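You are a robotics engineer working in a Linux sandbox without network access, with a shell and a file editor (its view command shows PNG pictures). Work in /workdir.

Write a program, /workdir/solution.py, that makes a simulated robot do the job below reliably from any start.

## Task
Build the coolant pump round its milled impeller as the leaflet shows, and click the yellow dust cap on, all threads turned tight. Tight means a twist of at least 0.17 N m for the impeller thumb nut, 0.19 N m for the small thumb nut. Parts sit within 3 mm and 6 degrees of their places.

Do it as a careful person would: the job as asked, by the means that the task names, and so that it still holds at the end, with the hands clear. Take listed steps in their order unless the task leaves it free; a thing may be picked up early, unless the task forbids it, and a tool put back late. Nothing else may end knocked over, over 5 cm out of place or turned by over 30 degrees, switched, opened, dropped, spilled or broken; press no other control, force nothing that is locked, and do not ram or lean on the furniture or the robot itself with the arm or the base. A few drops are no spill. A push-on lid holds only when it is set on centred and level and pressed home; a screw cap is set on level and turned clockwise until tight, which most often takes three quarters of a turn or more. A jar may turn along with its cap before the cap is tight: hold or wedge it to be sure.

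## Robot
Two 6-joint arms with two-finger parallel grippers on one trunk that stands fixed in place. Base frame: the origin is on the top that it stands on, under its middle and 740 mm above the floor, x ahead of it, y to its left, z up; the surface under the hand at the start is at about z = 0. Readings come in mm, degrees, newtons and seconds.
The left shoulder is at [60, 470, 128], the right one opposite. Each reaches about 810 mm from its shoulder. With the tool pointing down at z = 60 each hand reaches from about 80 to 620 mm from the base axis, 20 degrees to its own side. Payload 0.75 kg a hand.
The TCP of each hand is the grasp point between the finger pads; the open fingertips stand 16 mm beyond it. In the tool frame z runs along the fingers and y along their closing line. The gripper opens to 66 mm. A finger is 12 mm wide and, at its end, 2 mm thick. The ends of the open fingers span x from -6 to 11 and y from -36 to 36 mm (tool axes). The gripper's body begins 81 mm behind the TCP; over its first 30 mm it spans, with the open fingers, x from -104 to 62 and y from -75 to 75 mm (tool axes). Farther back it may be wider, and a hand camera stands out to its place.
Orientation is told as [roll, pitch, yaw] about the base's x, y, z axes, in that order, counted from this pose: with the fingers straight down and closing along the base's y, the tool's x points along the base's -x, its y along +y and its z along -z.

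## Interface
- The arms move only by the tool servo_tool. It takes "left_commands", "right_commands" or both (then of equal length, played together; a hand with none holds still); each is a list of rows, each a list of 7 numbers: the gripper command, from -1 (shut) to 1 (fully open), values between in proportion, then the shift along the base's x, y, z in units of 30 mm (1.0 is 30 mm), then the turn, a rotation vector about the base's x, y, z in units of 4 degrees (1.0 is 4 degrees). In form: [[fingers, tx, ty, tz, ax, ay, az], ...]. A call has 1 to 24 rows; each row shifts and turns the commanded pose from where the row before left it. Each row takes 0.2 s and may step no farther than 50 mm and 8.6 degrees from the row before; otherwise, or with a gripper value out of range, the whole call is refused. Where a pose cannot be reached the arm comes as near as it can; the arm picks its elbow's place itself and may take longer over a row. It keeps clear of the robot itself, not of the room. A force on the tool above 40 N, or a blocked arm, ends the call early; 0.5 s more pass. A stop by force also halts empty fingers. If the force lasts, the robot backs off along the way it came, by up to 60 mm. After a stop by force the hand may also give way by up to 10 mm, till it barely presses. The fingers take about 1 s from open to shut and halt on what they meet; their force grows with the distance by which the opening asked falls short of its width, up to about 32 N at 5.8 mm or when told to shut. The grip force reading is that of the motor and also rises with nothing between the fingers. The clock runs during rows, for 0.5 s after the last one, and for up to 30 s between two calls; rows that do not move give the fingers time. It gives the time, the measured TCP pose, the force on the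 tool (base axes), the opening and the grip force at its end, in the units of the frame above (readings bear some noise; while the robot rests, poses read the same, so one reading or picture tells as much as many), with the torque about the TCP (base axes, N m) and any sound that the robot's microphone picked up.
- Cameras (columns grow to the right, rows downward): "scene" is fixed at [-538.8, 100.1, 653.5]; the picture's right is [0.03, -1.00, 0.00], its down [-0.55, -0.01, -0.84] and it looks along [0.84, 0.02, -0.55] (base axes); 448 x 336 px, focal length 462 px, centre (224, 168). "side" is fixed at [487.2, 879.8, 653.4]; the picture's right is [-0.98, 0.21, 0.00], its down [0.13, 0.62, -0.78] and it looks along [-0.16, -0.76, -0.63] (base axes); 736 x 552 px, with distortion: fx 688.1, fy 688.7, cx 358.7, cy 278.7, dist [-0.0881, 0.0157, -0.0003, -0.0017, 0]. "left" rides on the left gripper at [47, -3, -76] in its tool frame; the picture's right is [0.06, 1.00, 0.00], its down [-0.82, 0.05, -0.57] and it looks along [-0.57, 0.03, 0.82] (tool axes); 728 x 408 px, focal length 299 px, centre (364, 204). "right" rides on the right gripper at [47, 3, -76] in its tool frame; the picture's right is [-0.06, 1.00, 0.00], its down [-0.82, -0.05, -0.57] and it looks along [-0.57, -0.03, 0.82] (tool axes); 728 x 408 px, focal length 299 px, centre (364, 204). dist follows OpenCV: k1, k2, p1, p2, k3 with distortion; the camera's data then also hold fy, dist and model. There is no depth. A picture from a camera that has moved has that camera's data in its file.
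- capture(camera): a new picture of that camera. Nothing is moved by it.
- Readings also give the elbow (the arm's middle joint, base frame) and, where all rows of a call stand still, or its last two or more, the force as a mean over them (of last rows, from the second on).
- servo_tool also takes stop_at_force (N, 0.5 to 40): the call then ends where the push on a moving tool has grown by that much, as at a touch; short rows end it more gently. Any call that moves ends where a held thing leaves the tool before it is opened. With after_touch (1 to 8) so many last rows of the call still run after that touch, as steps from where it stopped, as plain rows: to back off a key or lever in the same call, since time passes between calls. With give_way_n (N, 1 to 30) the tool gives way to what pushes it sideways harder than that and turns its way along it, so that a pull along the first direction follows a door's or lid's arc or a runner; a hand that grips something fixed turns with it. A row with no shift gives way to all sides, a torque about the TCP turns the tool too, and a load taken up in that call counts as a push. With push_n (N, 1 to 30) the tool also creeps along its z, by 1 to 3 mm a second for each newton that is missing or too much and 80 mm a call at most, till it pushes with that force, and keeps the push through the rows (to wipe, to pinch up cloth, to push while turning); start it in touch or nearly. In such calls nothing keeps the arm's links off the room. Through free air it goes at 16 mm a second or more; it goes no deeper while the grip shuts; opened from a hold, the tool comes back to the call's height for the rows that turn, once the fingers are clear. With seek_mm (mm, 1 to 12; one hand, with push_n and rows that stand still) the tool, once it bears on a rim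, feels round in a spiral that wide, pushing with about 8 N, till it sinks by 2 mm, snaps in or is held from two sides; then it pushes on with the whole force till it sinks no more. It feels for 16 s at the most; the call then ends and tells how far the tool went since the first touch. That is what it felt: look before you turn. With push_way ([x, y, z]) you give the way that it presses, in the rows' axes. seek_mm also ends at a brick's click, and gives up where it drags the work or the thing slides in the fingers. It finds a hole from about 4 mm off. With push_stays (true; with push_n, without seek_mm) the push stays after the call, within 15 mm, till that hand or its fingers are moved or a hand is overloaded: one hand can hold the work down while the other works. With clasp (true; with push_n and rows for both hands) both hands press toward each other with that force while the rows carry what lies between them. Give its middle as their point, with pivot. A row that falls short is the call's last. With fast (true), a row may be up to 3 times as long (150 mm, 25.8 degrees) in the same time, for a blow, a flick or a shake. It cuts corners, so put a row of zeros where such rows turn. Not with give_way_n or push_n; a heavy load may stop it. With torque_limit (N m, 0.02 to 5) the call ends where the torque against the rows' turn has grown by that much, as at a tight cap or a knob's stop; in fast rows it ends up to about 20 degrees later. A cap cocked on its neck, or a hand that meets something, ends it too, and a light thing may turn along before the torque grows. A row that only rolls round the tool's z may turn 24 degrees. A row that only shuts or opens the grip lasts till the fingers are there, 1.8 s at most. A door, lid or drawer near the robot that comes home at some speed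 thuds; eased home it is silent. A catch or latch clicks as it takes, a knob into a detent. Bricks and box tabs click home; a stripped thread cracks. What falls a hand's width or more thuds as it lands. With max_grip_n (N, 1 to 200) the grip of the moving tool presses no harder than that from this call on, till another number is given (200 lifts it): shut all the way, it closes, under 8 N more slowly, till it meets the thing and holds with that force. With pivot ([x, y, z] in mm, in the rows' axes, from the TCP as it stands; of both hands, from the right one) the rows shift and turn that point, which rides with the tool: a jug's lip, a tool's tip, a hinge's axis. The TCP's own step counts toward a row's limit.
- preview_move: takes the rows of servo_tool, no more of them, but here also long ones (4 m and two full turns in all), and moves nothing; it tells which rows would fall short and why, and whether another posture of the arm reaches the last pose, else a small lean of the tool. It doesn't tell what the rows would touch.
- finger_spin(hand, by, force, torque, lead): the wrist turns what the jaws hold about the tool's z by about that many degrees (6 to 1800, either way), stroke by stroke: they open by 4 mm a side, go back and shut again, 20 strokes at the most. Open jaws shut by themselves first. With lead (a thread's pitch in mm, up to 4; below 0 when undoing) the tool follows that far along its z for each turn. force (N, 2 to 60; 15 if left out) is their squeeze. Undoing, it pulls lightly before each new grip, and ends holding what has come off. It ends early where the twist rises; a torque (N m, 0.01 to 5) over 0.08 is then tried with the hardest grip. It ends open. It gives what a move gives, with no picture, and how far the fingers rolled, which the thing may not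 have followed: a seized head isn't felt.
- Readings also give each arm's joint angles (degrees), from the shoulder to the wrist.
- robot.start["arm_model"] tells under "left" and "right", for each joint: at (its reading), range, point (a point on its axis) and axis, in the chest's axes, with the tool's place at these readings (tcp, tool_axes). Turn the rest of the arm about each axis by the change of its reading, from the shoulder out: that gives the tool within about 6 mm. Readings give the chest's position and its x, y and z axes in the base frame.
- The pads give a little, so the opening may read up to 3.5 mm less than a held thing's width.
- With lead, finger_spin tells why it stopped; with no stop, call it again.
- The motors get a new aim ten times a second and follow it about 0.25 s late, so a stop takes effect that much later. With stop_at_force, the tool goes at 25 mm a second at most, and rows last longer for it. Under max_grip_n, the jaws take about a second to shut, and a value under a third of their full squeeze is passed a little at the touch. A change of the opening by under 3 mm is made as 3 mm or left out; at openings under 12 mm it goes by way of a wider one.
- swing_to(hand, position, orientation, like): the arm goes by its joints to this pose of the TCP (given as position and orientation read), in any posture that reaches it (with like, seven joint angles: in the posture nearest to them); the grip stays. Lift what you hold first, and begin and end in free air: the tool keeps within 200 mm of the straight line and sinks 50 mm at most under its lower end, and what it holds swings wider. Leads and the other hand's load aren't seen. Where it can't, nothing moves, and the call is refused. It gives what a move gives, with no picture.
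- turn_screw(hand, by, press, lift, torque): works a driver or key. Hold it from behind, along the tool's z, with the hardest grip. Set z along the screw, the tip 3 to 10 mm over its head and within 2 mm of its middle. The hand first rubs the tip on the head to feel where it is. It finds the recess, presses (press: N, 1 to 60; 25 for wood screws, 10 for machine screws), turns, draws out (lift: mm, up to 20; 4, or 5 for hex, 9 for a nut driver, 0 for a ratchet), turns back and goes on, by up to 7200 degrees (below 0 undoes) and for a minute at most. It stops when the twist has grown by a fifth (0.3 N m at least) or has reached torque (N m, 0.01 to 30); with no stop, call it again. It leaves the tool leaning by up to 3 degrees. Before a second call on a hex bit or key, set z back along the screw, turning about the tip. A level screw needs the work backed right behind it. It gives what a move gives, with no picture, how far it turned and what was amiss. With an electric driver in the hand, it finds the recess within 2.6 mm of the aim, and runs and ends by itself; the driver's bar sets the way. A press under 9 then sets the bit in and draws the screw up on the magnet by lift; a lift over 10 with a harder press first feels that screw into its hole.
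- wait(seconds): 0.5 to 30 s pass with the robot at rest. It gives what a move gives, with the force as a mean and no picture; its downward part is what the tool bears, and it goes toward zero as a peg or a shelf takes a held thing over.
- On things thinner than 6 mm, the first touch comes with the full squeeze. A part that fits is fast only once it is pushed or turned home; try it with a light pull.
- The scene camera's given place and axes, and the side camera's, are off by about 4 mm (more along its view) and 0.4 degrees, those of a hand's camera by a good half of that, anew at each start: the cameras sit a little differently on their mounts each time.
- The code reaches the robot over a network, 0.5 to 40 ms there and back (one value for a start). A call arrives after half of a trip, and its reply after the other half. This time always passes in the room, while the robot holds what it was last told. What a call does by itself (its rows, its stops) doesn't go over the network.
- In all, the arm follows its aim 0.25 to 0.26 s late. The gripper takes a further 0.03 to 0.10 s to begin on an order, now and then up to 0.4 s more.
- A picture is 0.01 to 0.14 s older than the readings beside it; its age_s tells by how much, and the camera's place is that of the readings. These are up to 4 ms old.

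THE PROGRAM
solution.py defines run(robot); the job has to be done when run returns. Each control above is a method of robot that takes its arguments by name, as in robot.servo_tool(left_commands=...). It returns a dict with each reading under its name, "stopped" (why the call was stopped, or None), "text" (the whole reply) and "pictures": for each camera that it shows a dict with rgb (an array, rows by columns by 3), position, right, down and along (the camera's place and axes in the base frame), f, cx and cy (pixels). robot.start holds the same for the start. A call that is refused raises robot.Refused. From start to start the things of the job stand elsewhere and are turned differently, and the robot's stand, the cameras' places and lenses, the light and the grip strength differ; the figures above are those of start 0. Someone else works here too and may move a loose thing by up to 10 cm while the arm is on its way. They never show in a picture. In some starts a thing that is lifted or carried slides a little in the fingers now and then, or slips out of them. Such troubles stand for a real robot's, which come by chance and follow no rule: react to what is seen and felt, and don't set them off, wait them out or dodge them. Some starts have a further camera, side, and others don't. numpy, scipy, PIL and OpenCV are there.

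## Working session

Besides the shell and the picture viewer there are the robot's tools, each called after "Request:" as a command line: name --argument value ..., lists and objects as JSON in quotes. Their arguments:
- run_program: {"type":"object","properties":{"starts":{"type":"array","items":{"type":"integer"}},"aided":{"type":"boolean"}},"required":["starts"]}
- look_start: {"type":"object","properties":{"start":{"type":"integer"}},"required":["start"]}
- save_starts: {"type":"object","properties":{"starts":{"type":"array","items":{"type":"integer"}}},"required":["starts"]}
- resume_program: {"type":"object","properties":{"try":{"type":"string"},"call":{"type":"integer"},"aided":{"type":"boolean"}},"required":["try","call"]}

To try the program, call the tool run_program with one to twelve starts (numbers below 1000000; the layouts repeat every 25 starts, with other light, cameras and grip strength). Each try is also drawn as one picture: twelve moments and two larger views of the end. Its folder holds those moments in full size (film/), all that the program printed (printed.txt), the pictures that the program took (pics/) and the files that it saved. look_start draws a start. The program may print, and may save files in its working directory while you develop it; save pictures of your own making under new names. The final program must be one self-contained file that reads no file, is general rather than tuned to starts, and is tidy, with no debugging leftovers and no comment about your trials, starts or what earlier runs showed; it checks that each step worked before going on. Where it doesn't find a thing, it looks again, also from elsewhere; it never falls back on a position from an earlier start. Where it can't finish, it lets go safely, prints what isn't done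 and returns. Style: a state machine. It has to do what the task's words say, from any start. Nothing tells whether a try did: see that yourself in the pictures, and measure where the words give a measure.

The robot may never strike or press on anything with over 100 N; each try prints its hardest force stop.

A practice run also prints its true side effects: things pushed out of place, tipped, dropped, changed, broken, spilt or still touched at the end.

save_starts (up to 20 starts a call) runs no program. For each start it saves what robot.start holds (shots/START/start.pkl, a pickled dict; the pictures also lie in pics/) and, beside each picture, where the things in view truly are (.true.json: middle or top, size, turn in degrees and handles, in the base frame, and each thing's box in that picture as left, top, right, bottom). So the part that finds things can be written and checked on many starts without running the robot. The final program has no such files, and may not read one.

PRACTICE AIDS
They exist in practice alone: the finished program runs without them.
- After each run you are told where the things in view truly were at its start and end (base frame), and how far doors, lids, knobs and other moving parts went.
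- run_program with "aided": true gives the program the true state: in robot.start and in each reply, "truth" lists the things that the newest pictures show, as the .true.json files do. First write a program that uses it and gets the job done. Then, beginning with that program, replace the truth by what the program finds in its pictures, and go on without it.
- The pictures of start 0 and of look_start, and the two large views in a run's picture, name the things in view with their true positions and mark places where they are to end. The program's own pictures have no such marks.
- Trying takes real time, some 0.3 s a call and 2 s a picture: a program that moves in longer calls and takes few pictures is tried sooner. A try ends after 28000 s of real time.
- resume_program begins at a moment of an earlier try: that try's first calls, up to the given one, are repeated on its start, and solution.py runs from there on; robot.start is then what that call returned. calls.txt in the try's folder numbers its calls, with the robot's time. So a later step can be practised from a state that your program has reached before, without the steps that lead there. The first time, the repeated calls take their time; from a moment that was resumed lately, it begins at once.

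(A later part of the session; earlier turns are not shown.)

```bash
cd /workdir; cat src/i_job.py
```

```text
# ----------------------------------------------------------------------- job

class GiveUp(Exception):
    """The job cannot be finished."""


class Job:
    """The state machine. Each state is a method that returns the next one."""

    TIGHT = 0.27        # N m

    def __init__(self, robot):
        self.robot, self.calibration = robot, Calibration()
        self.arms = [Arm(robot, hand, self.calibration) for hand in MOUNTS]
        self.room = Room(self.arms)
        self.planner, self.pedestal = Planner(self.arms, self.room), self.room.pedestal
        self.steps, self.tries, self.parked = list(STEPS), Counter(), []
        self.arm = self.thing = self.grasp = self.seat = self.last_place = None
        self.direct = False                 # whether the grasp serves for the seat
        self.turned, self.fast = 0.0, False  # how far a nut has been turned; whether it is tight, or the cap is home

    @property
    def step(self):
        return self.steps[0]

    def run(self, state=None):
        state = state or self.set_up
        try:
            while state:
                note_state(self, state)  #dbg
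                try:
                    state = state()
                except (Trouble, self.robot.Refused) as trouble:
                    print(f"Trouble: {trouble}")
                    self.attempt("getting over trouble", 6)
                    state = self.recover
        except GiveUp as reason:
            print(f"Giving up: {reason}")
            self.stand_down()
        print("Not done: " + ", ".join(step.kind.name for step in self.steps) if self.steps else "The pump is built.")

    def attempt(self, what, limit):
        self.tries[what] += 1
        if self.tries[what] > limit:
            raise GiveUp(f"{what} has failed {limit} times")

    # Moving and looking

    def travel(self, arm, goal):
        """Goes to a pose or to angles, after parking the other arm."""
        for other in self.arms:
            if other is not arm:
                self.park(other)
        if arm in self.parked:
            self.parked.remove(arm)
            arm.adrift = True       # a stop of the other arm resets this one's aim too
        self.drive(arm, arm.angles_for(goal) if goal.ndim == 2 else goal)

    def drive(self, arm, angles):
        for _ in range(3):
            path = next(filter(arm.reaches, self.room.routes(arm, angles)), None)
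            if path is None:
                raise NoWay(f"the {arm.hand} arm finds no way")
            if arm.follow(path):
                return
            if arm.reply["stopped"]:
                arm.rise(arm.pose[2, 3] + 30)
        raise Trouble(f"the {arm.hand} arm does not get through")

    def park(self, arm):
        if arm not in self.parked:
            arm.opening = arm.opening if arm.load else arm.OPEN
            self.drive(arm, self.planner.parking(arm))
            self.parked.append(arm)

    def fixed_views(self):
        """New pictures of the fixed cameras, with both arms out of the way."""
        for arm in self.arms:
            self.park(arm)
        return [Picture(self.robot.capture(camera=name)["pictures"][name])
                for name in ("scene", "side") if name in self.robot.start["pictures"]]

    def look_round(self, hints):
        """A hand's picture of a piece of the table that has not been searched yet, if there is one."""
        arm, angles = self.planner.lookout(hints)
        if arm:
            self.travel(arm, angles)
            return arm.look()

    def see_pedestal(self, arm, picture, reach=0, least=0.33, if_hidden=False):
        """Improves the calibration by a picture of the pedestal. Tells whether it was seen where it is thought to be."""
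        shape, T = self.pedestal.kind.shape, inverse(picture.camera) @ self.calibration.pedestal()
        screens = [(arm.load.kind.shape, inverse(arm.mount) @ arm.held)] if arm.load else []
        if reach < 20 and picture.visible_edges(shape, T, screens)[4].sum() < 18:
            note("  pedestal hidden")  #dbg
            return if_hidden
        if reach > 10:
            fit = picture.search(shape, T, (30, 30, 10, 5, 5, 8), reach, range(-6, 7, 3), screens)
        else:
            fit = picture.fit(shape, T, (5, 5, 5, 2, 2, 2), screens=screens)
            if reach:
                fit = max(fit, picture.search(shape, T, (5, 5, 5, 2, 2, 2), reach, screens=screens), key=lambda f: f.worth)
        seen = fit.share > least and fit.count > 15 and self.calibration.learn(arm, fit, 60)
        note(f"  pedestal {seen} share {fit.share:.2f} n {fit.count:.0f}", step_between(T, fit.T), level=0 if not seen else 1 if reach else 2)  #dbg
        self.pedestal.T = self.calibration.pedestal()
        return seen

    def track_pedestal(self, arm, picture):
        """Like see_pedestal, for a pedestal that may have been pushed since it was last seen."""
        self.calibration.pedestal_nudged()
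        if self.see_pedestal(arm, picture, 15):
            return True
        self.calibration.pedestal_anew(self.pedestal.T)
        return self.see_pedestal(arm, picture, 80, least=0.4)

    def see_load(self, arm, picture):
        """Finds how the load sits in the fingers."""
        fit = fit_in_hand(picture, arm.load, arm.held, arm.mount, self.room.hiding(picture))
        note(f"  load share {fit.share:.2f}", step_between(arm.held, arm.mount @ fit.T), "w", arm.width, level=1 if norm(step_between(arm.held, arm.mount @ fit.T)) < 3 and fit.share > 0.5 else 0)  #dbg
        arm.held, arm.load.likeness = arm.mount @ fit.T, max(fit.share, 0.75)

    def see_seated(self, picture):
        """Where a picture shows the step's part at its seat or above it, if it does."""
        kind, back = self.step.kind, inverse(picture.camera)
        seat, screens = self.pedestal.T @ self.seat, self.room.hiding(picture)
        spread = (1, 1, 1.5, 1.5, 1.5, 3 if kind.period else 0.1)
        fits = [picture.fit(kind.shape, back @ seat @ pose(UP * height), spread, (4, 2.5, 1.5, 1.5), screens)
                for height in np.arange(0, self.step.entry + 3, 3)]
        fit = max(fits, key=lambda f: f.worth + 0.08 * (f is fits[0]))
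        note(f" CHECK {kind.name} share {fit.share:.2f} n {fit.count:.0f}", step_between(back @ seat, fit.T), "seat", fits[0].share, "others", max(f.share for f in fits[2:]))  #dbg
        return picture.camera @ fit.T if fit.share > 0.45 else None

    def sink(self, arm, T, point, least=1.0):
        """Creeps till a point of the tool is as at pose T, going down by least at any rate."""
        way = arm.miss(T, point)
        way[2] = min(way[2], -least)
        if not arm.creep(way):
            raise Trouble("the hand was stopped on its way down")

    def over_seat(self, height):
        """The tool's pose with the load that high above its seat."""
        return self.calibration.pedestal() @ pose(UP * height) @ self.seat @ inverse(self.arm.held)

    def off_seat(self):
        """How far the load's foot lies from its seat."""
        return -self.arm.miss(self.over_seat(0), self.arm.held[:3, 3])

    def lower(self, way_left, slow_above, push):
        """Creeps down, by short steps at either end, till the hand pushes that hard or something snaps.

        way_left tells how far the load has to go; it is steered sideways only above slow_above.
        """
        arm, limit = self.arm, np.clip(self.arm.push, 2, 6) + push      # the joints' friction reads as a push
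        for _ in range(40):
            way = way_left()
            if arm.push > limit or way[2] > 4 or arm.heard("snap"):
                break
            down = 3 if -way[2] > slow_above - 4 else np.clip(-way[2] - 3, 3, 6)
            whole = arm.creep(np.r_[way[:2] * (-way[2] > slow_above), -down])
            note("  lower", down, -way_left() @ rot_z(arm.angles[0]), arm.reply[arm.hand + "_ft_force"], level=1 if arm.push > limit else 2)  #dbg
            if not whole:
                break

    def take_hold(self):
        """Shuts the fingers on the chosen thing. Tells whether they hold something of its width."""
        arm, thing, kind = self.arm, self.thing, self.step.kind
        arm.grip(0, kind.squeeze)
        if abs(arm.width - kind.width + 1) > 4:
            note("  wrong width", arm.width)  #dbg
            return False
        self.room.forget(thing)
        self.room.pins_left, thing.in_holder = self.room.pins_left - thing.in_holder, False
        arm.load, arm.held, thing.likeness = thing, inverse(arm.pose) @ thing.T, 0.75
        arm.held[1, 3] -= carry(arm.held @ self.grasp, TIP)[1]
        arm.held, self.grasp, thing.kind = arm.held @ thing.kind.lie, inverse(thing.kind.lie) @ self.grasp, kind
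        self.see_load(arm, arm.look())
        return True

    def let_go(self, opening):
        arm = self.arm
        arm.ease()
        arm.load = None
        arm.grip(opening)
        arm.rise(max(arm.pose[2, 3] + 40, 150 * (norm(arm.pose[:2, 3] - self.pedestal.T[:2, 3]) < 100)))

    # States

    def set_up(self):
        pictures = {name: Picture(data) for name, data in self.robot.start["pictures"].items()}
        for arm in self.arms:
            picture = pictures.pop(arm.hand, None)
            if picture is None or arm.width < arm.OPEN - 5:
                arm.grip(arm.OPEN)
                picture = arm.look()
            arm.find_mount(picture)
            arm.view = arm.mounted(picture)
        board, score = find_leaflet(list(pictures.values()))
        note("leaflet", board[:2, 3], bearing(board[:3, 0]), score)  #dbg
        self.room.add_leaflet(board)
        return self.find_pedestal

    def find_pedestal(self):
        self.attempt("finding the pedestal", 5)
        self.pedestal.T, self.room.searched[:] = None, False
        pictures = self.fixed_views()
        while all(pictures):
            found = [thing for picture in pictures for thing in sightings(picture, [self.pedestal.kind], self.room.fixtures)]
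            if found:
                self.pedestal.T = max(found, key=lambda thing: thing.likeness).T
                self.calibration.pedestal_anew(self.pedestal.T)
                for picture in pictures:
                    self.room.observe(picture)
                return self.calibrate
            self.room.observe(pictures[0])
            pictures = [self.look_round([(np.array([250, 0]), 250, 1)])]
        return self.find_pedestal

    def calibrate(self):
        """Each arm looks at the pedestal from three sides; once it knows its errors, one side will do."""
        for arm in [arm for arm in self.arms if not arm.calibrated] or [self.arm]:
            good, wanted = 0, 1 if arm.calibrated else 3
            for angles in self.planner.pedestal_views(arm):
                self.travel(arm, angles)
                picture = arm.look()
                good += self.see_pedestal(arm, picture, 15 if good else 60, least=0.4)
                if good == wanted:
                    break
            else:
                return self.find_pedestal
            arm.calibrated = True
            self.room.observe(arm.mounted(picture))
            note("offsets", arm.hand, self.calibration.errors(arm)[0], self.calibration.state[36:])  #dbg
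        return self.carry_on

    def carry_on(self):
        """Takes up the step where it was left."""
        if self.arm and self.arm.load:
            return self.align
        return self.find if self.seat is None else self.check

    def next_step(self):
        self.tries.clear()
        self.last_place, self.seat, self.turned, self.fast = None, None, 0.0, False
        return self.find if self.steps else self.finish

    def find(self):
        """Chooses the likeliest of the parts that the step may need."""
        things = [thing for thing in self.room.things if thing.kind.upright is self.step.kind]
        if not things:
            return self.search
        near = self.arm.pose[:2, 3] if self.arm and self.last_place is not None else np.zeros(2)
        self.thing = max(things, key=lambda thing: thing.worth - norm(thing.T[:2, 3] - near) / 500)
        return self.approach

    def search(self):
        """Looks over the table, first with the fixed cameras, till the step's part is seen."""
        self.attempt(f"finding the {self.step.kind.name}", 6)
        room, kind = self.room, self.step.kind
        room.searched[:] = False
        hints = [(self.pedestal.T[:3, 3], 330, 1)] + [(place, 120, 4) for place in (self.last_place, room.lost.get(kind)) if place is not None]
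        hints += [(thing.T[:3, 3], 40, 20) for thing in room.things if thing.kind.colours == kind.colours and thing.scale < 0.7]
        pictures = self.fixed_views()
        while all(pictures):
            for picture in pictures:
                room.observe(picture)
            if any(thing.kind.upright is kind for thing in room.things):
                return self.find
            pictures = [self.look_round(hints)]
        room.mirages.clear()
        room.lose(kind, room.lost.get(kind))
        return self.search

    def approach(self):
        """Hovers by the part till a picture confirms it and the best grasp lies straight ahead."""
        kind, hover = self.step.kind, None
        self.attempt(f"getting to the {kind.name}", 16)
        self.last_place = self.thing.T[:3, 3]
        for _ in range(4):
            cost, plan = self.planner.plan(self.thing, self.step, self.arm if hover is not None else None)
            if plan is None:
                break
            arm, self.grasp, self.direct = plan
            note(f" plan {arm.hand} lean {np.degrees(np.arcsin(self.grasp[2, 0])):.0f} direct {self.direct} cost {cost:.0f}", arm.angles_for(self.thing.T @ self.grasp), self.thing.T[:3, 3], level=1 if hover is not None else 0)  #dbg
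            T = self.thing.T @ self.grasp
            if hover is not None and arm is self.arm and norm(step_between(hover, T)) < 20:
                if arm.reaches(arm.angles_for(np.array([T @ pose(-30 * UP), T, *lift_off(T)]))):
                    return self.pick
                self.planner.banned.append((arm, T))
                continue
            self.arm, hover, arm.opening = arm, T, arm.OPEN
            try:
                self.travel(arm, self.planner.hover(arm, self.thing, T))
            except NoWay:
                self.planner.banned.append((arm, T))
                return self.approach
            seen = [thing for thing in self.room.observe(arm.look()) if thing.kind.upright is kind and thing.likeness > 0.42]
            if not seen:
                break
            if self.thing not in seen and self.thing in self.room.things and kind is not NUT:
                self.room.forget(self.thing)
            self.thing = min(seen, key=lambda thing: norm(thing.T[:3, 3] - self.thing.T[:3, 3]))
        else:
            return self.approach
        self.room.forget(self.thing)
        if self.thing.scale < 1:
            self.room.mirages.append(self.thing)
        return self.find

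    def pick(self):
        arm, thing, kind = self.arm, self.thing, self.thing.kind
        self.attempt(f"gripping the {kind.name}", 10)
        tip, deep = tip_for(kind), kind.deep

        def short_of_grasp(distance):
            return thing.T @ self.grasp @ pose(-distance * UP)

        arm.opening = opening_for(kind)
        arm.glide(short_of_grasp(deep + 32))
        arm.glide(short_of_grasp(deep + 22))
        self.sink(arm, short_of_grasp(deep + 10), tip)
        picture = arm.look()
        start = inverse(picture.camera) @ thing.T
        spread = (2, 2, 0.5, 2, 2, 0.1) if kind is PIN else (5, 5, 1.5, 0.4, 0.4, 5 if kind.period else 0.1)
        fit = picture.search(kind.shape, start, spread, 6, screens=self.room.hiding(picture))
        note(f"  spot share {fit.share:.2f}", step_between(start, fit.T), level=1)  #dbg
        if fit.share < 0.4:
            return self.approach
        thing.T = picture.camera @ fit.T if kind is PIN else level(picture.camera @ fit.T)
        for distance in (deep + 3, deep / 2 + 1, 2.5, 0.3):
            self.sink(arm, short_of_grasp(distance), tip, 0.3)
        miss = step_between(short_of_grasp(0), arm.pose)
        note("  at grasp", miss, level=1)  #dbg
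        if norm(arm.miss(short_of_grasp(0), tip)) > 3.5 or not self.take_hold():
            arm.grip(opening_for(kind))
            arm.glide(short_of_grasp(deep + 30))
            return self.approach
        for T in lift_off(arm.pose):
            arm.glide(T, 8)
        self.see_load(arm, arm.look())
        return self.align if self.direct else self.set_down

    def set_down(self):
        """Puts the load on a free piece of the table, to take it anew from there."""
        arm = self.arm
        self.attempt(f"moving the {self.step.kind.name}", 7)
        thing, place = arm.load, self.planner.resting_place(arm, self.step)
        if place is None:
            raise GiveUp("there is no free place on the table")
        self.seat = None
        self.travel(arm, pose(UP * 50) @ place @ inverse(arm.held))
        self.see_load(arm, arm.look())
        arm.glide(pose(UP * 22) @ place @ inverse(arm.held))
        self.lower(lambda: -UP * carry(arm.pose @ arm.held, thing.kind.rim)[:, 2].min(), 50, 6)
        T = arm.pose @ arm.held
        note("  set down at", T[:3, 3], "tilt", tilt_of(T), "lean", tilt_of(arm.pose @ pose(axes=DOWN)), arm.angles, arm.push)  #dbg
        thing.T = pose(carry(T, UP * thing.kind.height / 2) * [1, 1, 0], level(T)[:3, :3] if thing.kind.period else None)
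        self.let_go(opening_for(thing.kind) - 4)
        self.room.things.append(thing)
        self.thing = thing
        return self.approach

    def align(self):
        """Brings the load just over what guides it, watching the pedestal on the way down."""
        arm, step = self.arm, self.step
        self.attempt(f"lining up the {step.kind.name}", 10)
        costs = self.planner.seat_costs(arm, step, inverse(arm.held)[None], elbow=35)[0]
        if costs.min() > NEVER / 2 or step.pitch and abs(arm.held[2, 2]) < np.cos(np.radians(4)):
            return self.set_down
        self.seat = step.seats[costs.argmin()]
        high = max(step.entry + 40, STUD_TOP + 20 - self.seat[2, 3])
        self.travel(arm, self.planner.overview(arm, self.over_seat(high)))
        picture = arm.look()
        self.see_load(arm, picture)
        if not self.track_pedestal(arm, picture):
            return self.find_pedestal
        if norm(self.off_seat()[:2]) > 12:
            self.travel(arm, self.over_seat(high))
        arm.glide(self.over_seat(step.entry + 28))
        arm.glide(self.over_seat(step.entry + 20))
        for height in (14, 9, 5, 2):
            self.sink(arm, self.over_seat(step.entry + height), arm.held[:3, 3])
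            if height < 10:
                picture = arm.look()
                if height == 5:
                    self.see_load(arm, picture)
                if not self.see_pedestal(arm, picture, 8 * (height == 9), if_hidden=True):
                    return self.back_off
            note("  off", height, (self.off_seat() - UP * (step.entry + height)) @ rot_z(arm.angles[0]), rotvec((arm.pose @ inverse(self.over_seat(0)))[:3, :3]), level=1 if height == 2 else 2)  #dbg
        return self.insert if norm(self.off_seat()[:2]) < 1.15 + 0.1 * self.tries[f"lining up the {step.kind.name}"] else self.back_off

    def back_off(self):
        self.arm.rise(self.over_seat(self.step.entry + 38)[2, 3], 6)
        return self.align

    def insert(self):
        """Lowers the load to where it rests; if it catches on a rim, the hand feels round for the way in."""
        arm, step = self.arm, self.step
        slack = min(3.2, (step.entry - step.rest) / 2 + 0.3)
        for last in (False, True):
            self.lower(lambda: -self.off_seat() + UP * step.rest, step.entry - step.rest, step.push)
            aside = norm(self.off_seat()[:2])
            if self.off_seat()[2] < step.rest + slack and aside < 5:
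                self.fast = arm.heard("snap")
                return self.screw if step.pitch else self.press if step.kind is CAP and not self.fast else self.release
            if last or step.kind is PIN and aside > 1.8:
                return self.back_off
            arm.seek(step.push + 4)
            note("  sought", self.off_seat(), arm.reply[arm.hand + "_ft_force"], [l[:300] for l in arm.reply["text"].splitlines() if not l.startswith(("left_", "right_", "time", "chest"))])  #dbg

    def screw(self):
        """Turns a nut down, stroke by stroke and slowly toward the end, till it is tight."""
        arm, step, kind = self.arm, self.step, self.step.kind
        arm.load, thread = None, 360 * step.rest / step.pitch
        arm.ease(0.5)
        for _ in range(40):
            start, easy = arm.angles[5], thread - 60 - self.turned
            by, pace = (easy, 23) if easy > 5 else (100, 5)
            free = arm.twist(max(min(by, 150 - start), 0), pace, torque_limit=0.12)
            self.turned += arm.angles[5] - start
            note(f"  stroke {self.turned:.0f} tip", carry(inverse(self.pedestal.T @ self.seat) @ arm.pose, tip_for(kind)), f"j6 {arm.angles[5]:.0f} w {arm.width} Tq {arm.torque:.2f}", arm.reply[arm.hand + "_ft_force"], arm.slack, level=1)  #dbg
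            if abs(arm.width - kind.width + 1) > 4:
                raise Trouble(f"the fingers have lost the {kind.name}")
            if (not free or arm.torque > 0.12) and self.tighten():
                self.fast = True
                return self.release
            if not free or arm.angles[5] > 140:
                self.regrip(max(step.rest * (1 - self.turned / thread), 0))
        raise GiveUp(f"the {kind.name} does not get tight")

    def regrip(self, height):
        """Winds the open hand back and takes a nut that stands that high above its seat, upright and on its axis."""
        arm, kind = self.arm, self.step.kind
        arm.ease()
        arm.grip(kind.width + 9)
        arm.twist(-150 - arm.angles[5])
        place = carry(self.pedestal.T @ self.seat, UP * (height + kind.grip_z))
        T = pose(place, righting(-arm.pose[:3, 2]) @ arm.pose[:3, :3]) @ pose(-tip_for(kind))
        for aside, above, lean in ((1.8, 2.5, 1.5), (3, 4, 3), (3.5, 4.5, 3), (4.5, 6, 4)):
            way = arm.miss(T, tip_for(kind))
            if norm(way[:2]) < aside and abs(way[2]) < above and norm(step_between(arm.pose, T)[3:]) < lean:
                arm.ease(0.3)
                return arm.grip(0)
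            arm.glide(T)
            note("  recentre", way, arm.miss(T, tip_for(kind)), level=1)  #dbg
        raise Trouble(f"the hand has strayed from the {kind.name}")

    def tighten(self):
        """Turns on in small steps while the twist grows. Tells whether it has reached its mark."""
        arm, last = self.arm, 0.0
        for count in range(16):
            if arm.angles[5] > 165:
                break
            arm.twist(2.5)
            twist, last = (arm.torque + last) / 2, arm.torque
            note(f"  tighten j6 {arm.angles[5]:.1f} Tq {arm.torque:.3f}", level=1)  #dbg
            if twist > self.TIGHT or count == 15 and twist > 0.21:
                return True
            if count > 3 and twist < 0.07:
                break
        return False

    def press(self):
        """Lets the cap go and pushes it home with the shut fingertips."""
        arm, kind = self.arm, self.step.kind
        note("  cap rests", self.off_seat())  #dbg
        top = carry(self.pedestal.T @ self.seat, UP * kind.height)
        self.let_go(let_go_at(kind))
        arm.grip(0)
        arm.glide(shifted(arm.pose, top + 18 * UP - carry(arm.pose, TIP)))
        self.lower(lambda: top - carry(arm.pose, TIP), 6, 29)
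        self.fast = arm.heard("snap") or carry(arm.pose, TIP)[2] < top[2] + 2.3
        return self.release

    def release(self):
        self.let_go(let_go_at(self.step.kind))
        return self.check

    def check(self):
        """Looks, from elsewhere too if need be, whether the part sits on its seat."""
        arm, step, kind = self.arm, self.step, self.step.kind
        tracked = False
        for angles in [None, *self.planner.pedestal_views(arm)[:3]]:
            if angles is not None:
                arm.opening = arm.OPEN
                self.travel(arm, angles)
            picture = arm.look()
            tracked = self.track_pedestal(arm, picture)
            T = self.see_seated(picture) if tracked else None
            if T is not None:
                break
        else:
            if not tracked:
                return self.find_pedestal
            self.room.lose(kind, self.pedestal.T[:3, 3])
            self.seat, self.fast = None, False
            return self.find
        note_truth(self)  #dbg
        if T[2, 3] > self.seat[2, 3] + 3.5 or (step.pitch or kind is CAP) and not self.fast:
            self.thing.T = T
            return self.retake
        self.pedestal.kind.shape = self.pedestal.kind.shape.joined(kind.shape, bearing(self.seat[:3, 0]), self.seat[2, 3], self.seat[:2, 3], 0.5)
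        self.steps.pop(0)
        return self.next_step

    def retake(self):
        """Grips a part anew that is on the pedestal but not home."""
        arm, kind = self.arm, self.step.kind
        self.attempt(f"seating the {kind.name}", 4)
        T, deep = self.thing.T @ self.grasp, kind.deep
        arm.opening, self.fast = let_go_at(kind) + 2, False
        self.travel(arm, shifted(T, UP * max(deep + 35, 150 - T[2, 3])))
        self.see_pedestal(arm, arm.look(), 15)
        arm.glide(shifted(T, UP * (deep + 20)))
        for height in (deep + 10, deep + 3, deep / 2 + 1, 2.5, 0.3):
            self.sink(arm, shifted(T, UP * height), tip_for(kind), 0.3)
        return self.insert if self.take_hold() else self.release

    def recover(self):
        """Gets the hand into free air after trouble, and starts the step over."""
        for arm in self.arms:
            if arm.load and arm.width < 0.4 * arm.load.kind.width:
                self.room.lose(arm.load.kind, arm.pose[:3, 3])
                arm.load = None
                if norm(arm.pose[:2, 3] - self.pedestal.T[:2, 3]) > 110:
                    self.seat = None
            if arm not in self.parked:
                if not arm.load:
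                    arm.grip(max(arm.opening, arm.width + 8))
                arm.rise(max(arm.pose[2, 3] + 20, 150))
        if self.pedestal.T is None or not all(arm.calibrated for arm in self.arms):
            return self.find_pedestal
        return self.carry_on

    def finish(self):
        for arm in self.arms:
            self.park(arm)

    def stand_down(self):
        """Puts down what is held and clears the hands, as far as that can be done."""
        self.tries.clear()
        for action in [self.set_down] * bool(self.arm and self.arm.load) + [self.recover, self.finish]:
            with contextlib.suppress(Trouble, GiveUp, self.robot.Refused):
                action()


def run(robot):
    Job(robot).run()
```

```bash
cd /workdir; cat src/a_geom.py src/b_shape.py src/c_parts.py
```

```text
"""Builds the coolant pump with two soft arms, guided by the hand cameras.

Lengths are in mm, angles in degrees, poses are 4 x 4 matrices.
"""
import contextlib
import copy
import itertools
from collections import Counter

import cv2
import numpy as np
from scipy.linalg import block_diag
from scipy.spatial.transform import Rotation

# ------------------------------------------------------------------ geometry

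DOWN = np.diag([-1.0, 1.0, -1.0])      # tool axes at roll = pitch = yaw = 0
UP = np.array([0.0, 0.0, 1.0])
norm = np.linalg.norm


def rot(vector):
    return cv2.Rodrigues(np.radians(np.asarray(vector, float)))[0]


def rot_z(angle):
    return rot([0, 0, angle])


def rotvec(matrix):
    return Rotation.from_matrix(matrix).as_rotvec(degrees=True)


def pose(position=(0, 0, 0), axes=None):
    result = np.eye(4)
    result[:3, 3] = position
    if axes is not None:
        result[:3, :3] = axes
    return result


def inverse(T):
    return pose(-T[:3, :3].T @ T[:3, 3], T[:3, :3].T)


def carry(T, points):
    return np.asarray(points, float) @ T[:3, :3].T + T[:3, 3]


def nudge(T, step):
    """T moved by a shift and a turn that are given in its own axes."""
    return T @ pose(step[:3], rot(step[3:6]))


def step_between(A, B):
    D = inverse(A) @ B
    return np.r_[D[:3, 3], rotvec(D[:3, :3])]


def shifted(T, shift):
    return pose(T[:3, 3] + np.asarray(shift, float), T[:3, :3])


def polar(radius, angle, z=0.0):
    a = np.radians(angle)
    return np.array([radius * np.cos(a), radius * np.sin(a), z])


def bearing(vector):
    return float(np.degrees(np.arctan2(vector[1], vector[0])))


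def wrap(angle, period=360.0):
    return (angle + period / 2) % period - period / 2


def tilt_of(T):
    return float(np.degrees(np.arccos(np.clip(T[2, 2], -1, 1))))


def righting(axis):
    """The least turn that makes an axis point straight up."""
    normal = np.cross(axis, UP)
    return rot(normal / max(norm(normal), 1e-9) * np.degrees(np.arctan2(norm(normal), axis[2])))


def level(T):
    return pose(T[:3, 3], righting(T[:3, 2]) @ T[:3, :3])


# -------------------------------------------------------------------- shapes

class Shape:
    """The edges that a part shows, and the solids that hide them. z is up, z = 0 its foot."""

    def __init__(self):
        self.points = np.zeros((0, 3))
        self.tangents = np.zeros((0, 3))
        self.weights = np.zeros(0)
        self.walls = np.zeros((0, 6))       # x, y, z, radius, side, weight of a round wall's outline
        self.cylinders = []                 # x, y, outer radius, bore radius, foot, top
        self.boxes = []                     # x, y, turn, half length, half width, foot, top

    def _edge(self, points, tangents, weight):
        self.points = np.vstack([self.points, points])
        self.tangents = np.vstack([self.tangents, tangents])
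        self.weights = np.r_[self.weights, np.full(len(points), weight)]

    def line(self, a, b, count, weight=1.0):
        a, b = np.array(a, float), np.array(b, float)
        along = (np.arange(count)[:, None] + 0.5) / count
        self._edge(a + (b - a) * along, np.tile((b - a) / norm(b - a), (count, 1)), weight)

    def outline(self, corners, count, weight=1.0):
        for a, b in zip(corners, corners[1:] + corners[:1]):
            self.line(a, b, count, weight)

    def circle(self, centre, radius, z, count, weight=1.0, arc=(0, 360)):
        a = np.radians(arc[0] + (arc[1] - arc[0]) * (np.arange(count) + 0.5) / count)
        ring = np.c_[np.cos(a), np.sin(a), 0 * a]
        self._edge([centre[0], centre[1], z] + radius * ring, np.cross(UP, ring), weight)

    def wall(self, centre, radius, foot, top, count, weight=1.0, bore=0.0):
        heights = foot + (top - foot) * (np.arange(count) + 0.5) / max(count, 1)
        rows = [[centre[0], centre[1], z, radius, side, weight] for z in heights for side in (-1, 1)]
        self.walls = np.vstack([self.walls, *rows])
        self.cylinders.append((centre[0], centre[1], radius, bore, foot, top))

    def box(self, centre, turn, half_length, half_width, foot, top):
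        self.boxes.append((centre[0], centre[1], turn, half_length, half_width, foot, top))

    def joined(self, other, turn=0.0, lift=0.0, at=(0, 0), weight=1.0):
        """This shape with another one standing on it."""
        T = pose([at[0], at[1], lift], rot_z(turn))
        both = Shape()
        both.points = np.vstack([self.points, carry(T, other.points)])
        both.tangents = np.vstack([self.tangents, other.tangents @ T[:3, :3].T])
        both.weights = np.r_[self.weights, other.weights * weight]
        walls = np.c_[carry(T, other.walls[:, :3]), other.walls[:, 3:] * [1, 1, weight]]
        both.walls = np.vstack([self.walls, walls])
        both.cylinders = self.cylinders + [(*carry(T, [x, y, 0])[:2], r, bore, z0 + lift, z1 + lift)
                                           for x, y, r, bore, z0, z1 in other.cylinders]
        both.boxes = self.boxes + [(*carry(T, [x, y, 0])[:2], a + turn, hx, hy, z0 + lift, z1 + lift)
                                   for x, y, a, hx, hy, z0, z1 in other.boxes]
        return both

    def edges(self, eye):
        """Points, tangents and weights of all edges, with the outlines as seen from eye."""
        centre, radius, side = self.walls[:, :3], self.walls[:, 3], self.walls[:, 4]
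        offset = eye[:2] - centre[:, :2]
        distance = np.maximum(norm(offset, axis=1), 1e-6)
        a = np.arctan2(offset[:, 1], offset[:, 0]) + side * np.arccos(np.minimum(radius / distance, 1))
        rim = centre + radius[:, None] * np.c_[np.cos(a), np.sin(a), 0 * a]
        return (np.vstack([self.points, rim]), np.vstack([self.tangents, np.tile(UP, (len(rim), 1))]),
                np.r_[self.weights, self.walls[:, 5] * (distance > 1.5 * radius)])

    def hides(self, points, eye, margin=-0.25):
        """Which points lie behind a solid, grown by margin, as seen from eye."""
        ray = eye - points
        ray[np.abs(ray) < 1e-9] = 1e-9
        hidden = np.zeros(len(points), bool)

        def span(start, slope, low, high):
            a, b = (low - margin - start) / slope, (high + margin - start) / slope
            return np.maximum(np.minimum(a, b), 0), np.minimum(np.maximum(a, b), 1)

        flat = ray[:, :2]
        for x, y, radius, bore, foot, top in self.cylinders:
            t0, t1 = span(points[:, 2], ray[:, 2], foot, top)
            start = points[:, :2] - (x, y)
            nearest = np.clip(-(start * flat).sum(1) / (flat * flat).sum(1), t0, t1)
            r0, r1, least = (norm(start + flat * t[:, None], axis=1) for t in (t0, t1, nearest))
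            hidden |= (t1 > t0) & (least < radius + margin) & (np.maximum(r0, r1) > bore - margin)
        for x, y, turn, half_length, half_width, foot, top in self.boxes:
            axes = rot_z(turn)
            start, slope = (points - (x, y, 0)) @ axes, ray @ axes + 1e-12
            spans = [span(start[:, i], slope[:, i], low, high) for i, (low, high) in
                     enumerate([(-half_length, half_length), (-half_width, half_width), (foot, top)])]
            hidden |= np.min([s[1] for s in spans], 0) > np.max([s[0] for s in spans], 0)
        return hidden

    def gap(self, points):
        """How far each point lies from the nearest solid."""
        x, y, z = np.moveaxis(points, -1, 0)
        least = np.full(x.shape, 1e4)

        def outside(*beyond):
            return np.sqrt(sum(np.maximum(d, 0) ** 2 for d in beyond)) + np.minimum(np.max(beyond, 0), 0)

        for cx, cy, radius, bore, foot, top in self.cylinders:
            r = np.hypot(x - cx, y - cy)
            across = np.maximum(r - radius, bore - r) if bore else r - radius
            least = np.minimum(least, outside(across, np.maximum(foot - z, z - top)))
        for cx, cy, turn, half_length, half_width, foot, top in self.boxes:
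            c, s, _ = polar(1, turn)
            u, v = c * (x - cx) + s * (y - cy), c * (y - cy) - s * (x - cx)
            least = np.minimum(least, outside(abs(u) - half_length, abs(v) - half_width, np.maximum(foot - z, z - top)))
        return least


class Tipped:
    """A shape that lies at a pose."""

    def __init__(self, shape, T):
        self.shape, self.T, self.back = shape, T, inverse(T)

    def edges(self, eye):
        points, tangents, weights = self.shape.edges(carry(self.back, eye))
        return carry(self.T, points), tangents @ self.back[:3, :3], weights

    def hides(self, points, eye, margin=-0.25):
        return self.shape.hides(carry(self.back, points), carry(self.back, eye), margin)

    def gap(self, points):
        return self.shape.gap(carry(self.back, points))


# --------------------------------------------------------------------- parts

MOUNTS = {"left": pose([47, -3, -76], rot([-28.08, -26.44, 83.63])),      # the hand cameras in the tool frame
          "right": pose([47, 3, -76], rot([-26.86, -28.51, 90.21]))}
TIP = np.array([3.7, 0.0, 15.5])        # the middle between the fingertips in the tool frame


def finger_points(points, width, side):
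    return (np.array(points, float) + [0, width / 2, 0]) * [1, side, 1]


def fingers_shape(width):
    shape = Shape()
    for side in (-1, 1):
        shape.line(*finger_points([(8.5, 2.2, 16), (17.86, 21.7, -30)], width, side), 14)
        shape.line(*finger_points([(8.5, -0.04, 15.6), (-1, -0.14, 15.45)], width, side), 8)
        shape.line(*finger_points([(-1.2, -0.09, 15), (-21.38, 5.57, -40)], width, side), 14)
    return shape


def finger_outlines(width):
    blade = [(8.5, 2.2, 16), (8.6, 0, 15.6), (-1.2, -0.1, 15.4), (-32.4, 8.7, -70), (-32.4, 90, -70), (21.9, 30.2, -50)]
    knee = [(25.5, 14, -40), (25.5, 90, -40), (-32.4, 200, -70), (-32.4, 14, -70)]
    return [finger_points(points, width, side) for points in (blade, knee) for side in (-1, 1)]


def hand_balls(width):
    """Balls (x, y, z, radius) that fill the hand."""
    balls = [(x, y, -95, 20) for x in (-14, 14) for y in (-57, -28, 0, 28, 57)]
    balls += [(-78, 0, -110, 31), (-45, 0, -115, 22), (48, 0, -86, 17), (0, 0, -135, 35), (0, 0, -175, 35)]
    for z in (14.5, 11, 6, 0, -8, -17, -27, -38, -50, -64):
        back, front, inner, outer = (np.interp(-z, (-15.5, 30, 48), run) for run in
                                     ((-1.2, -17.7, -25), (8.6, 17.9, 25), (0, 4.7, 6.5), (2.2, 21.7, 27)))
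        radius = (outer - inner) / 2
        balls += [(x, side * (width / 2 + inner + radius), z, radius) for side in (-1, 1)
                  for x in np.linspace(back + 0.7 * radius, front - 0.7 * radius, 3)]
    return np.array(balls, float)


AXIS = (0, 0)
STUDS, STUD_CIRCLE, STUD_TOP = (90, 210, 330), 53.0, 101.0
HOLES, HOLE_CIRCLE = (150, 270), 52.0
PLATE, SHAFT_TOP = 39.0, 98.7
POCKETS, POCKET_FLOOR = (-25.0, 25.0), 4.0      # where the pins stand in their holder


def rectangle(x, y, z):
    return [(x, y, z), (-x, y, z), (-x, -y, z), (x, -y, z)]


def pedestal_shape():
    shape = Shape()
    shape.outline(rectangle(62, 64, PLATE), 14)
    shape.outline(rectangle(62, 64, 25), 6, 0.3)
    shape.outline(rectangle(79.5, 66.8, 6), 6, 0.3)
    shape.box(AXIS, 0, 62, 64, 25, PLATE)
    shape.box(AXIS, 0, 79.5, 66.8, 0, 6)
    for angle in HOLES:
        shape.circle(polar(HOLE_CIRCLE, angle), 4.2, PLATE, 10)
    for angle in STUDS:
        shape.wall(polar(STUD_CIRCLE, angle), 2.76, PLATE, STUD_TOP - 1, 8)
        shape.circle(polar(STUD_CIRCLE, angle), 2.0, STUD_TOP - 0.2, 6, 0.7)
    shape.wall(AXIS, 5.9, PLATE, 57, 3)
    shape.circle(AXIS, 5.9, PLATE, 10, 0.5)
    shape.circle(AXIS, 5.9, 57, 10, 0.5)
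    shape.wall(AXIS, 5.55, 57, 78, 3, 0.3)
    shape.wall(AXIS, 3.93, 78, SHAFT_TOP - 1, 3)
    shape.circle(AXIS, 3.0, SHAFT_TOP, 8)
    return shape


def ring_shape(radius, bore, foot, top, chamfer, rim=None):
    shape = Shape()
    shape.circle(AXIS, rim or radius, top - chamfer, 28)
    shape.circle(AXIS, bore, top, 16)
    shape.circle(AXIS, bore, foot, 16)
    shape.circle(AXIS, radius, foot + chamfer, 28, 0.5)
    shape.wall(AXIS, radius, foot + chamfer, top - chamfer, 2, bore=bore)
    return shape


def pin_shape():
    shape = Shape()
    shape.wall(AXIS, 3.95, 1, 39, 10)
    shape.circle(AXIS, 2.85, 40, 10)
    shape.circle(AXIS, 3.95, 1, 12, 0.7)
    return shape


def holder_shape():
    shape = Shape()
    shape.outline(rectangle(45, 18, 20), 10)
    shape.outline(rectangle(45, 18, 0), 6, 0.4)
    shape.box(AXIS, 0, 45, 18, 0, 20)
    for x in POCKETS:
        shape.circle((x, 0), 4.8, 20, 10, 0.3)
    return shape


def impeller_shape():
    shape = Shape()
    shape.circle(AXIS, 28, 2, 36, 0.7)
    shape.circle(AXIS, 10.5, 31, 24)
    shape.outline([polar(5.95, angle, 31) for angle in range(0, 360, 60)], 4)
    shape.wall(AXIS, 28, 0, 2, 0)
    shape.wall(AXIS, 22, 2, 11, 0)
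    shape.wall(AXIS, 10.5, 22, 31, 2, 0.5, bore=5)
    shape.wall(AXIS, 10.5, 11, 22, 0)
    return shape


def impeller_nut_shape():
    shape = Shape()
    shape.circle(AXIS, 10.9, 0, 24)
    for radius, foot, top, count in ((10.9, 0, 11.6, 3), (8, 11.6, 17.2, 0), (3, 17.2, 20.4, 0)):
        shape.wall(AXIS, radius, foot, top, count)
        shape.circle(AXIS, radius, top, int(2 * radius) + 4, 0.6)
    return shape


def eared_shape(ears, bore, top):
    """A disc with rounded ears, each given by its angle, reach, half width and hole."""
    shape, radius = Shape(), 38.0
    for (angle, reach, half, hole), (later, _, later_half, _) in zip(ears, ears[1:] + ears[:1]):
        arc = (angle + np.degrees(np.arcsin(half / radius)),
               angle + (later - angle) % 360 - np.degrees(np.arcsin(later_half / radius)))
        for z, count, weight in ((top, 8, 1.0), (0, 6, 0.4)):
            shape.circle(polar(reach, angle), half, z, count, weight, (angle - 90, angle + 90))
            shape.circle(AXIS, radius, z, 2 + int((arc[1] - arc[0]) / 12), weight, arc)
            for side in (polar(half, angle + 90), polar(half, angle - 90)):
                shape.line(polar(37, angle, z) + side, polar(reach, angle, z) + side, count // 2, weight)
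        shape.circle(polar(reach, angle), hole, top, 8)
        shape.wall(polar(reach, angle), half, 0, top, int(top // 12), 0.5, bore=hole)
        shape.box(polar((reach - hole + 35) / 2, angle), angle, (reach - hole - 35) / 2, half, 0, top)
    shape.wall(AXIS, radius, 0, top, int(top // 12), 0.5, bore=bore)
    return shape


def casing_shape():
    ears = [(angle, STUD_CIRCLE, 9.5, 3.5) for angle in STUDS] + [(angle, HOLE_CIRCLE, 9.0, 4.55) for angle in HOLES]
    shape = eared_shape(sorted(ears), 30, 40)
    shape.circle(AXIS, 30, 40, 30)
    shape.circle(AXIS, 30, 0, 20, 0.4)
    shape.box(polar(60, 30), 30, 22, 7, 13, 27)
    return shape


def cover_shape():
    shape = eared_shape([(angle, STUD_CIRCLE, 9.5, 3.5) for angle in STUDS], 12.75, 8)
    shape.wall(AXIS, 17.5, 8, 37.5, 4, 0.5, bore=12.75)
    shape.circle(AXIS, 17.5, 8, 16, 0.3)
    shape.circle(AXIS, 16.9, 38, 20, 0.5)
    shape.circle(AXIS, 12.75, 38, 20)
    return shape


def cap_shape():
    shape = Shape()
    shape.circle(AXIS, 20.4, 12, 36)
    shape.circle(AXIS, 20.4, 0, 36, 0.6)
    shape.wall(AXIS, 20.4, 0, 12, 2)
    return shape


def underside_shape(bore, collar=None, height=0):
    """What only a fallen part shows: the mouth of its bore, and its collar."""
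    shape = Shape()
    shape.circle(AXIS, bore, 0, 12 + int(bore * 1.5))
    if collar:
        shape.circle(AXIS, collar, 0, 24)
        shape.circle(AXIS, collar, height, 16, 0.5)
        shape.wall(AXIS, collar, 0, height, 1, bore=bore)
    return shape


def leaflet_shape():
    """The leaflet's board; it stands on its lower edge and faces -y."""
    shape = Shape()
    shape.outline([(210, 0, 0), (-210, 0, 0), (-210, 0, 306), (210, 0, 306)], 16)
    return shape


TABLE, WHITE, BLACK, YELLOW, GREEN, BLUE = range(6)


class Kind:
    """A kind of part: its looks, its size and where the fingertips take it."""

    def __init__(self, name, shape, colours, radius, height, period=0, width=0, grip_z=0, squeeze=200, weight=0.2):
        self.name, self.shape, self.colours, self.radius, self.height = name, shape, colours, radius, height
        self.period = period        # the turn after which it looks the same; 0 for a round part
        self.width, self.grip_z, self.squeeze, self.weight = width, grip_z, squeeze, weight
        self.deep = height - grip_z                             # how far the fingertips go past its top
        self.upright, self.lie, self.fallen = self, pose(), []  # a fallen kind is its upright kind at pose lie
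        self.rim, self.totter, self.reversible = np.zeros((1, 3)), 0, False

    def may_fall(self, tilts, totter, underside=None):
        """Adds the kinds of thing that a round part is when it rests tilted that far.

        Let go at a tilt of up to totter, it comes to stand again. A part with no underside stands on either end.
        """
        shape = self.shape.joined(underside or Shape())
        self.rim, self.totter, self.reversible = np.vstack([self.rim, shape.points]), totter, not underside
        for tilt in tilts:
            other, axes = copy.copy(self), rot([0, tilt, 0])
            low, high = (self.rim @ axes.T).min(0), (self.rim @ axes.T).max(0)
            other.lie = pose([-(low[0] + high[0]) / 2, 0, -low[2]], axes)
            other.shape, other.radius, other.height = Tipped(shape, other.lie), max(high[:2] - low[:2]) / 2, high[2] - low[2]
            other.period, other.deep = 0 if tilt == 180 else 180 if tilt == 90 and self.reversible else 360, 16
            self.fallen.append(other)

    def balls(self):
        size = min(self.radius, self.height / 2)
        return np.array([(*polar(self.radius - size, angle, z), size) for angle in range(0, 360, 60)
                         for z in {size, self.height - size}])


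SEAL = Kind("shaft seal", ring_shape(13.9, 6.3, 0, 9, 0.55), [BLACK], 14, 9, width=28, grip_z=2.5, squeeze=12)
SPACER = Kind("bronze spacer", ring_shape(10.35, 6.2, 0, 9, 0.65), [YELLOW, WHITE], 10.5, 9, width=21, grip_z=2.5)
PIN = Kind("dowel pin", pin_shape(), [WHITE], 4, 40, width=8, grip_z=26)
IMPELLER = Kind("impeller", impeller_shape(), [WHITE], 28, 31, 60, width=19.5, grip_z=23, weight=0.5)
IMPELLER_NUT = Kind("impeller thumb nut", impeller_nut_shape(), [BLACK], 11, 21, width=22, grip_z=3.5)
CASING = Kind("casing", casing_shape(), [BLUE], 64, 40, 360, width=8, grip_z=29, weight=3.5)
COVER = Kind("inlet cover", cover_shape(), [WHITE], 62.5, 38, 120, width=35, grip_z=22, weight=2.5)
NUT = Kind("small thumb nut", ring_shape(12.2, 3.2, 5.0, 16, 0.4, 11.9), [YELLOW, WHITE], 12.5, 16, width=25, grip_z=7.5)
CAP = Kind("dust cap", cap_shape(), [YELLOW], 20.5, 13, width=41, grip_z=4, squeeze=12)
HOLDER = Kind("dowel holder", holder_shape(), [WHITE], 48, 20, 180)
LOOSE = (SEAL, SPACER, IMPELLER, IMPELLER_NUT, CASING, COVER, NUT, CAP, HOLDER)
SEAL.may_fall([90], 30)
SPACER.may_fall([90], 30)
PIN.may_fall([90, 33], 0)
IMPELLER_NUT.may_fall([90, 120], 30, underside_shape(4.2))
NUT.may_fall([46, 90, 180], 10, underside_shape(3.3, 7.65, 4.5))
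CAP.may_fall([90, 180], 30, underside_shape(17.75))
```

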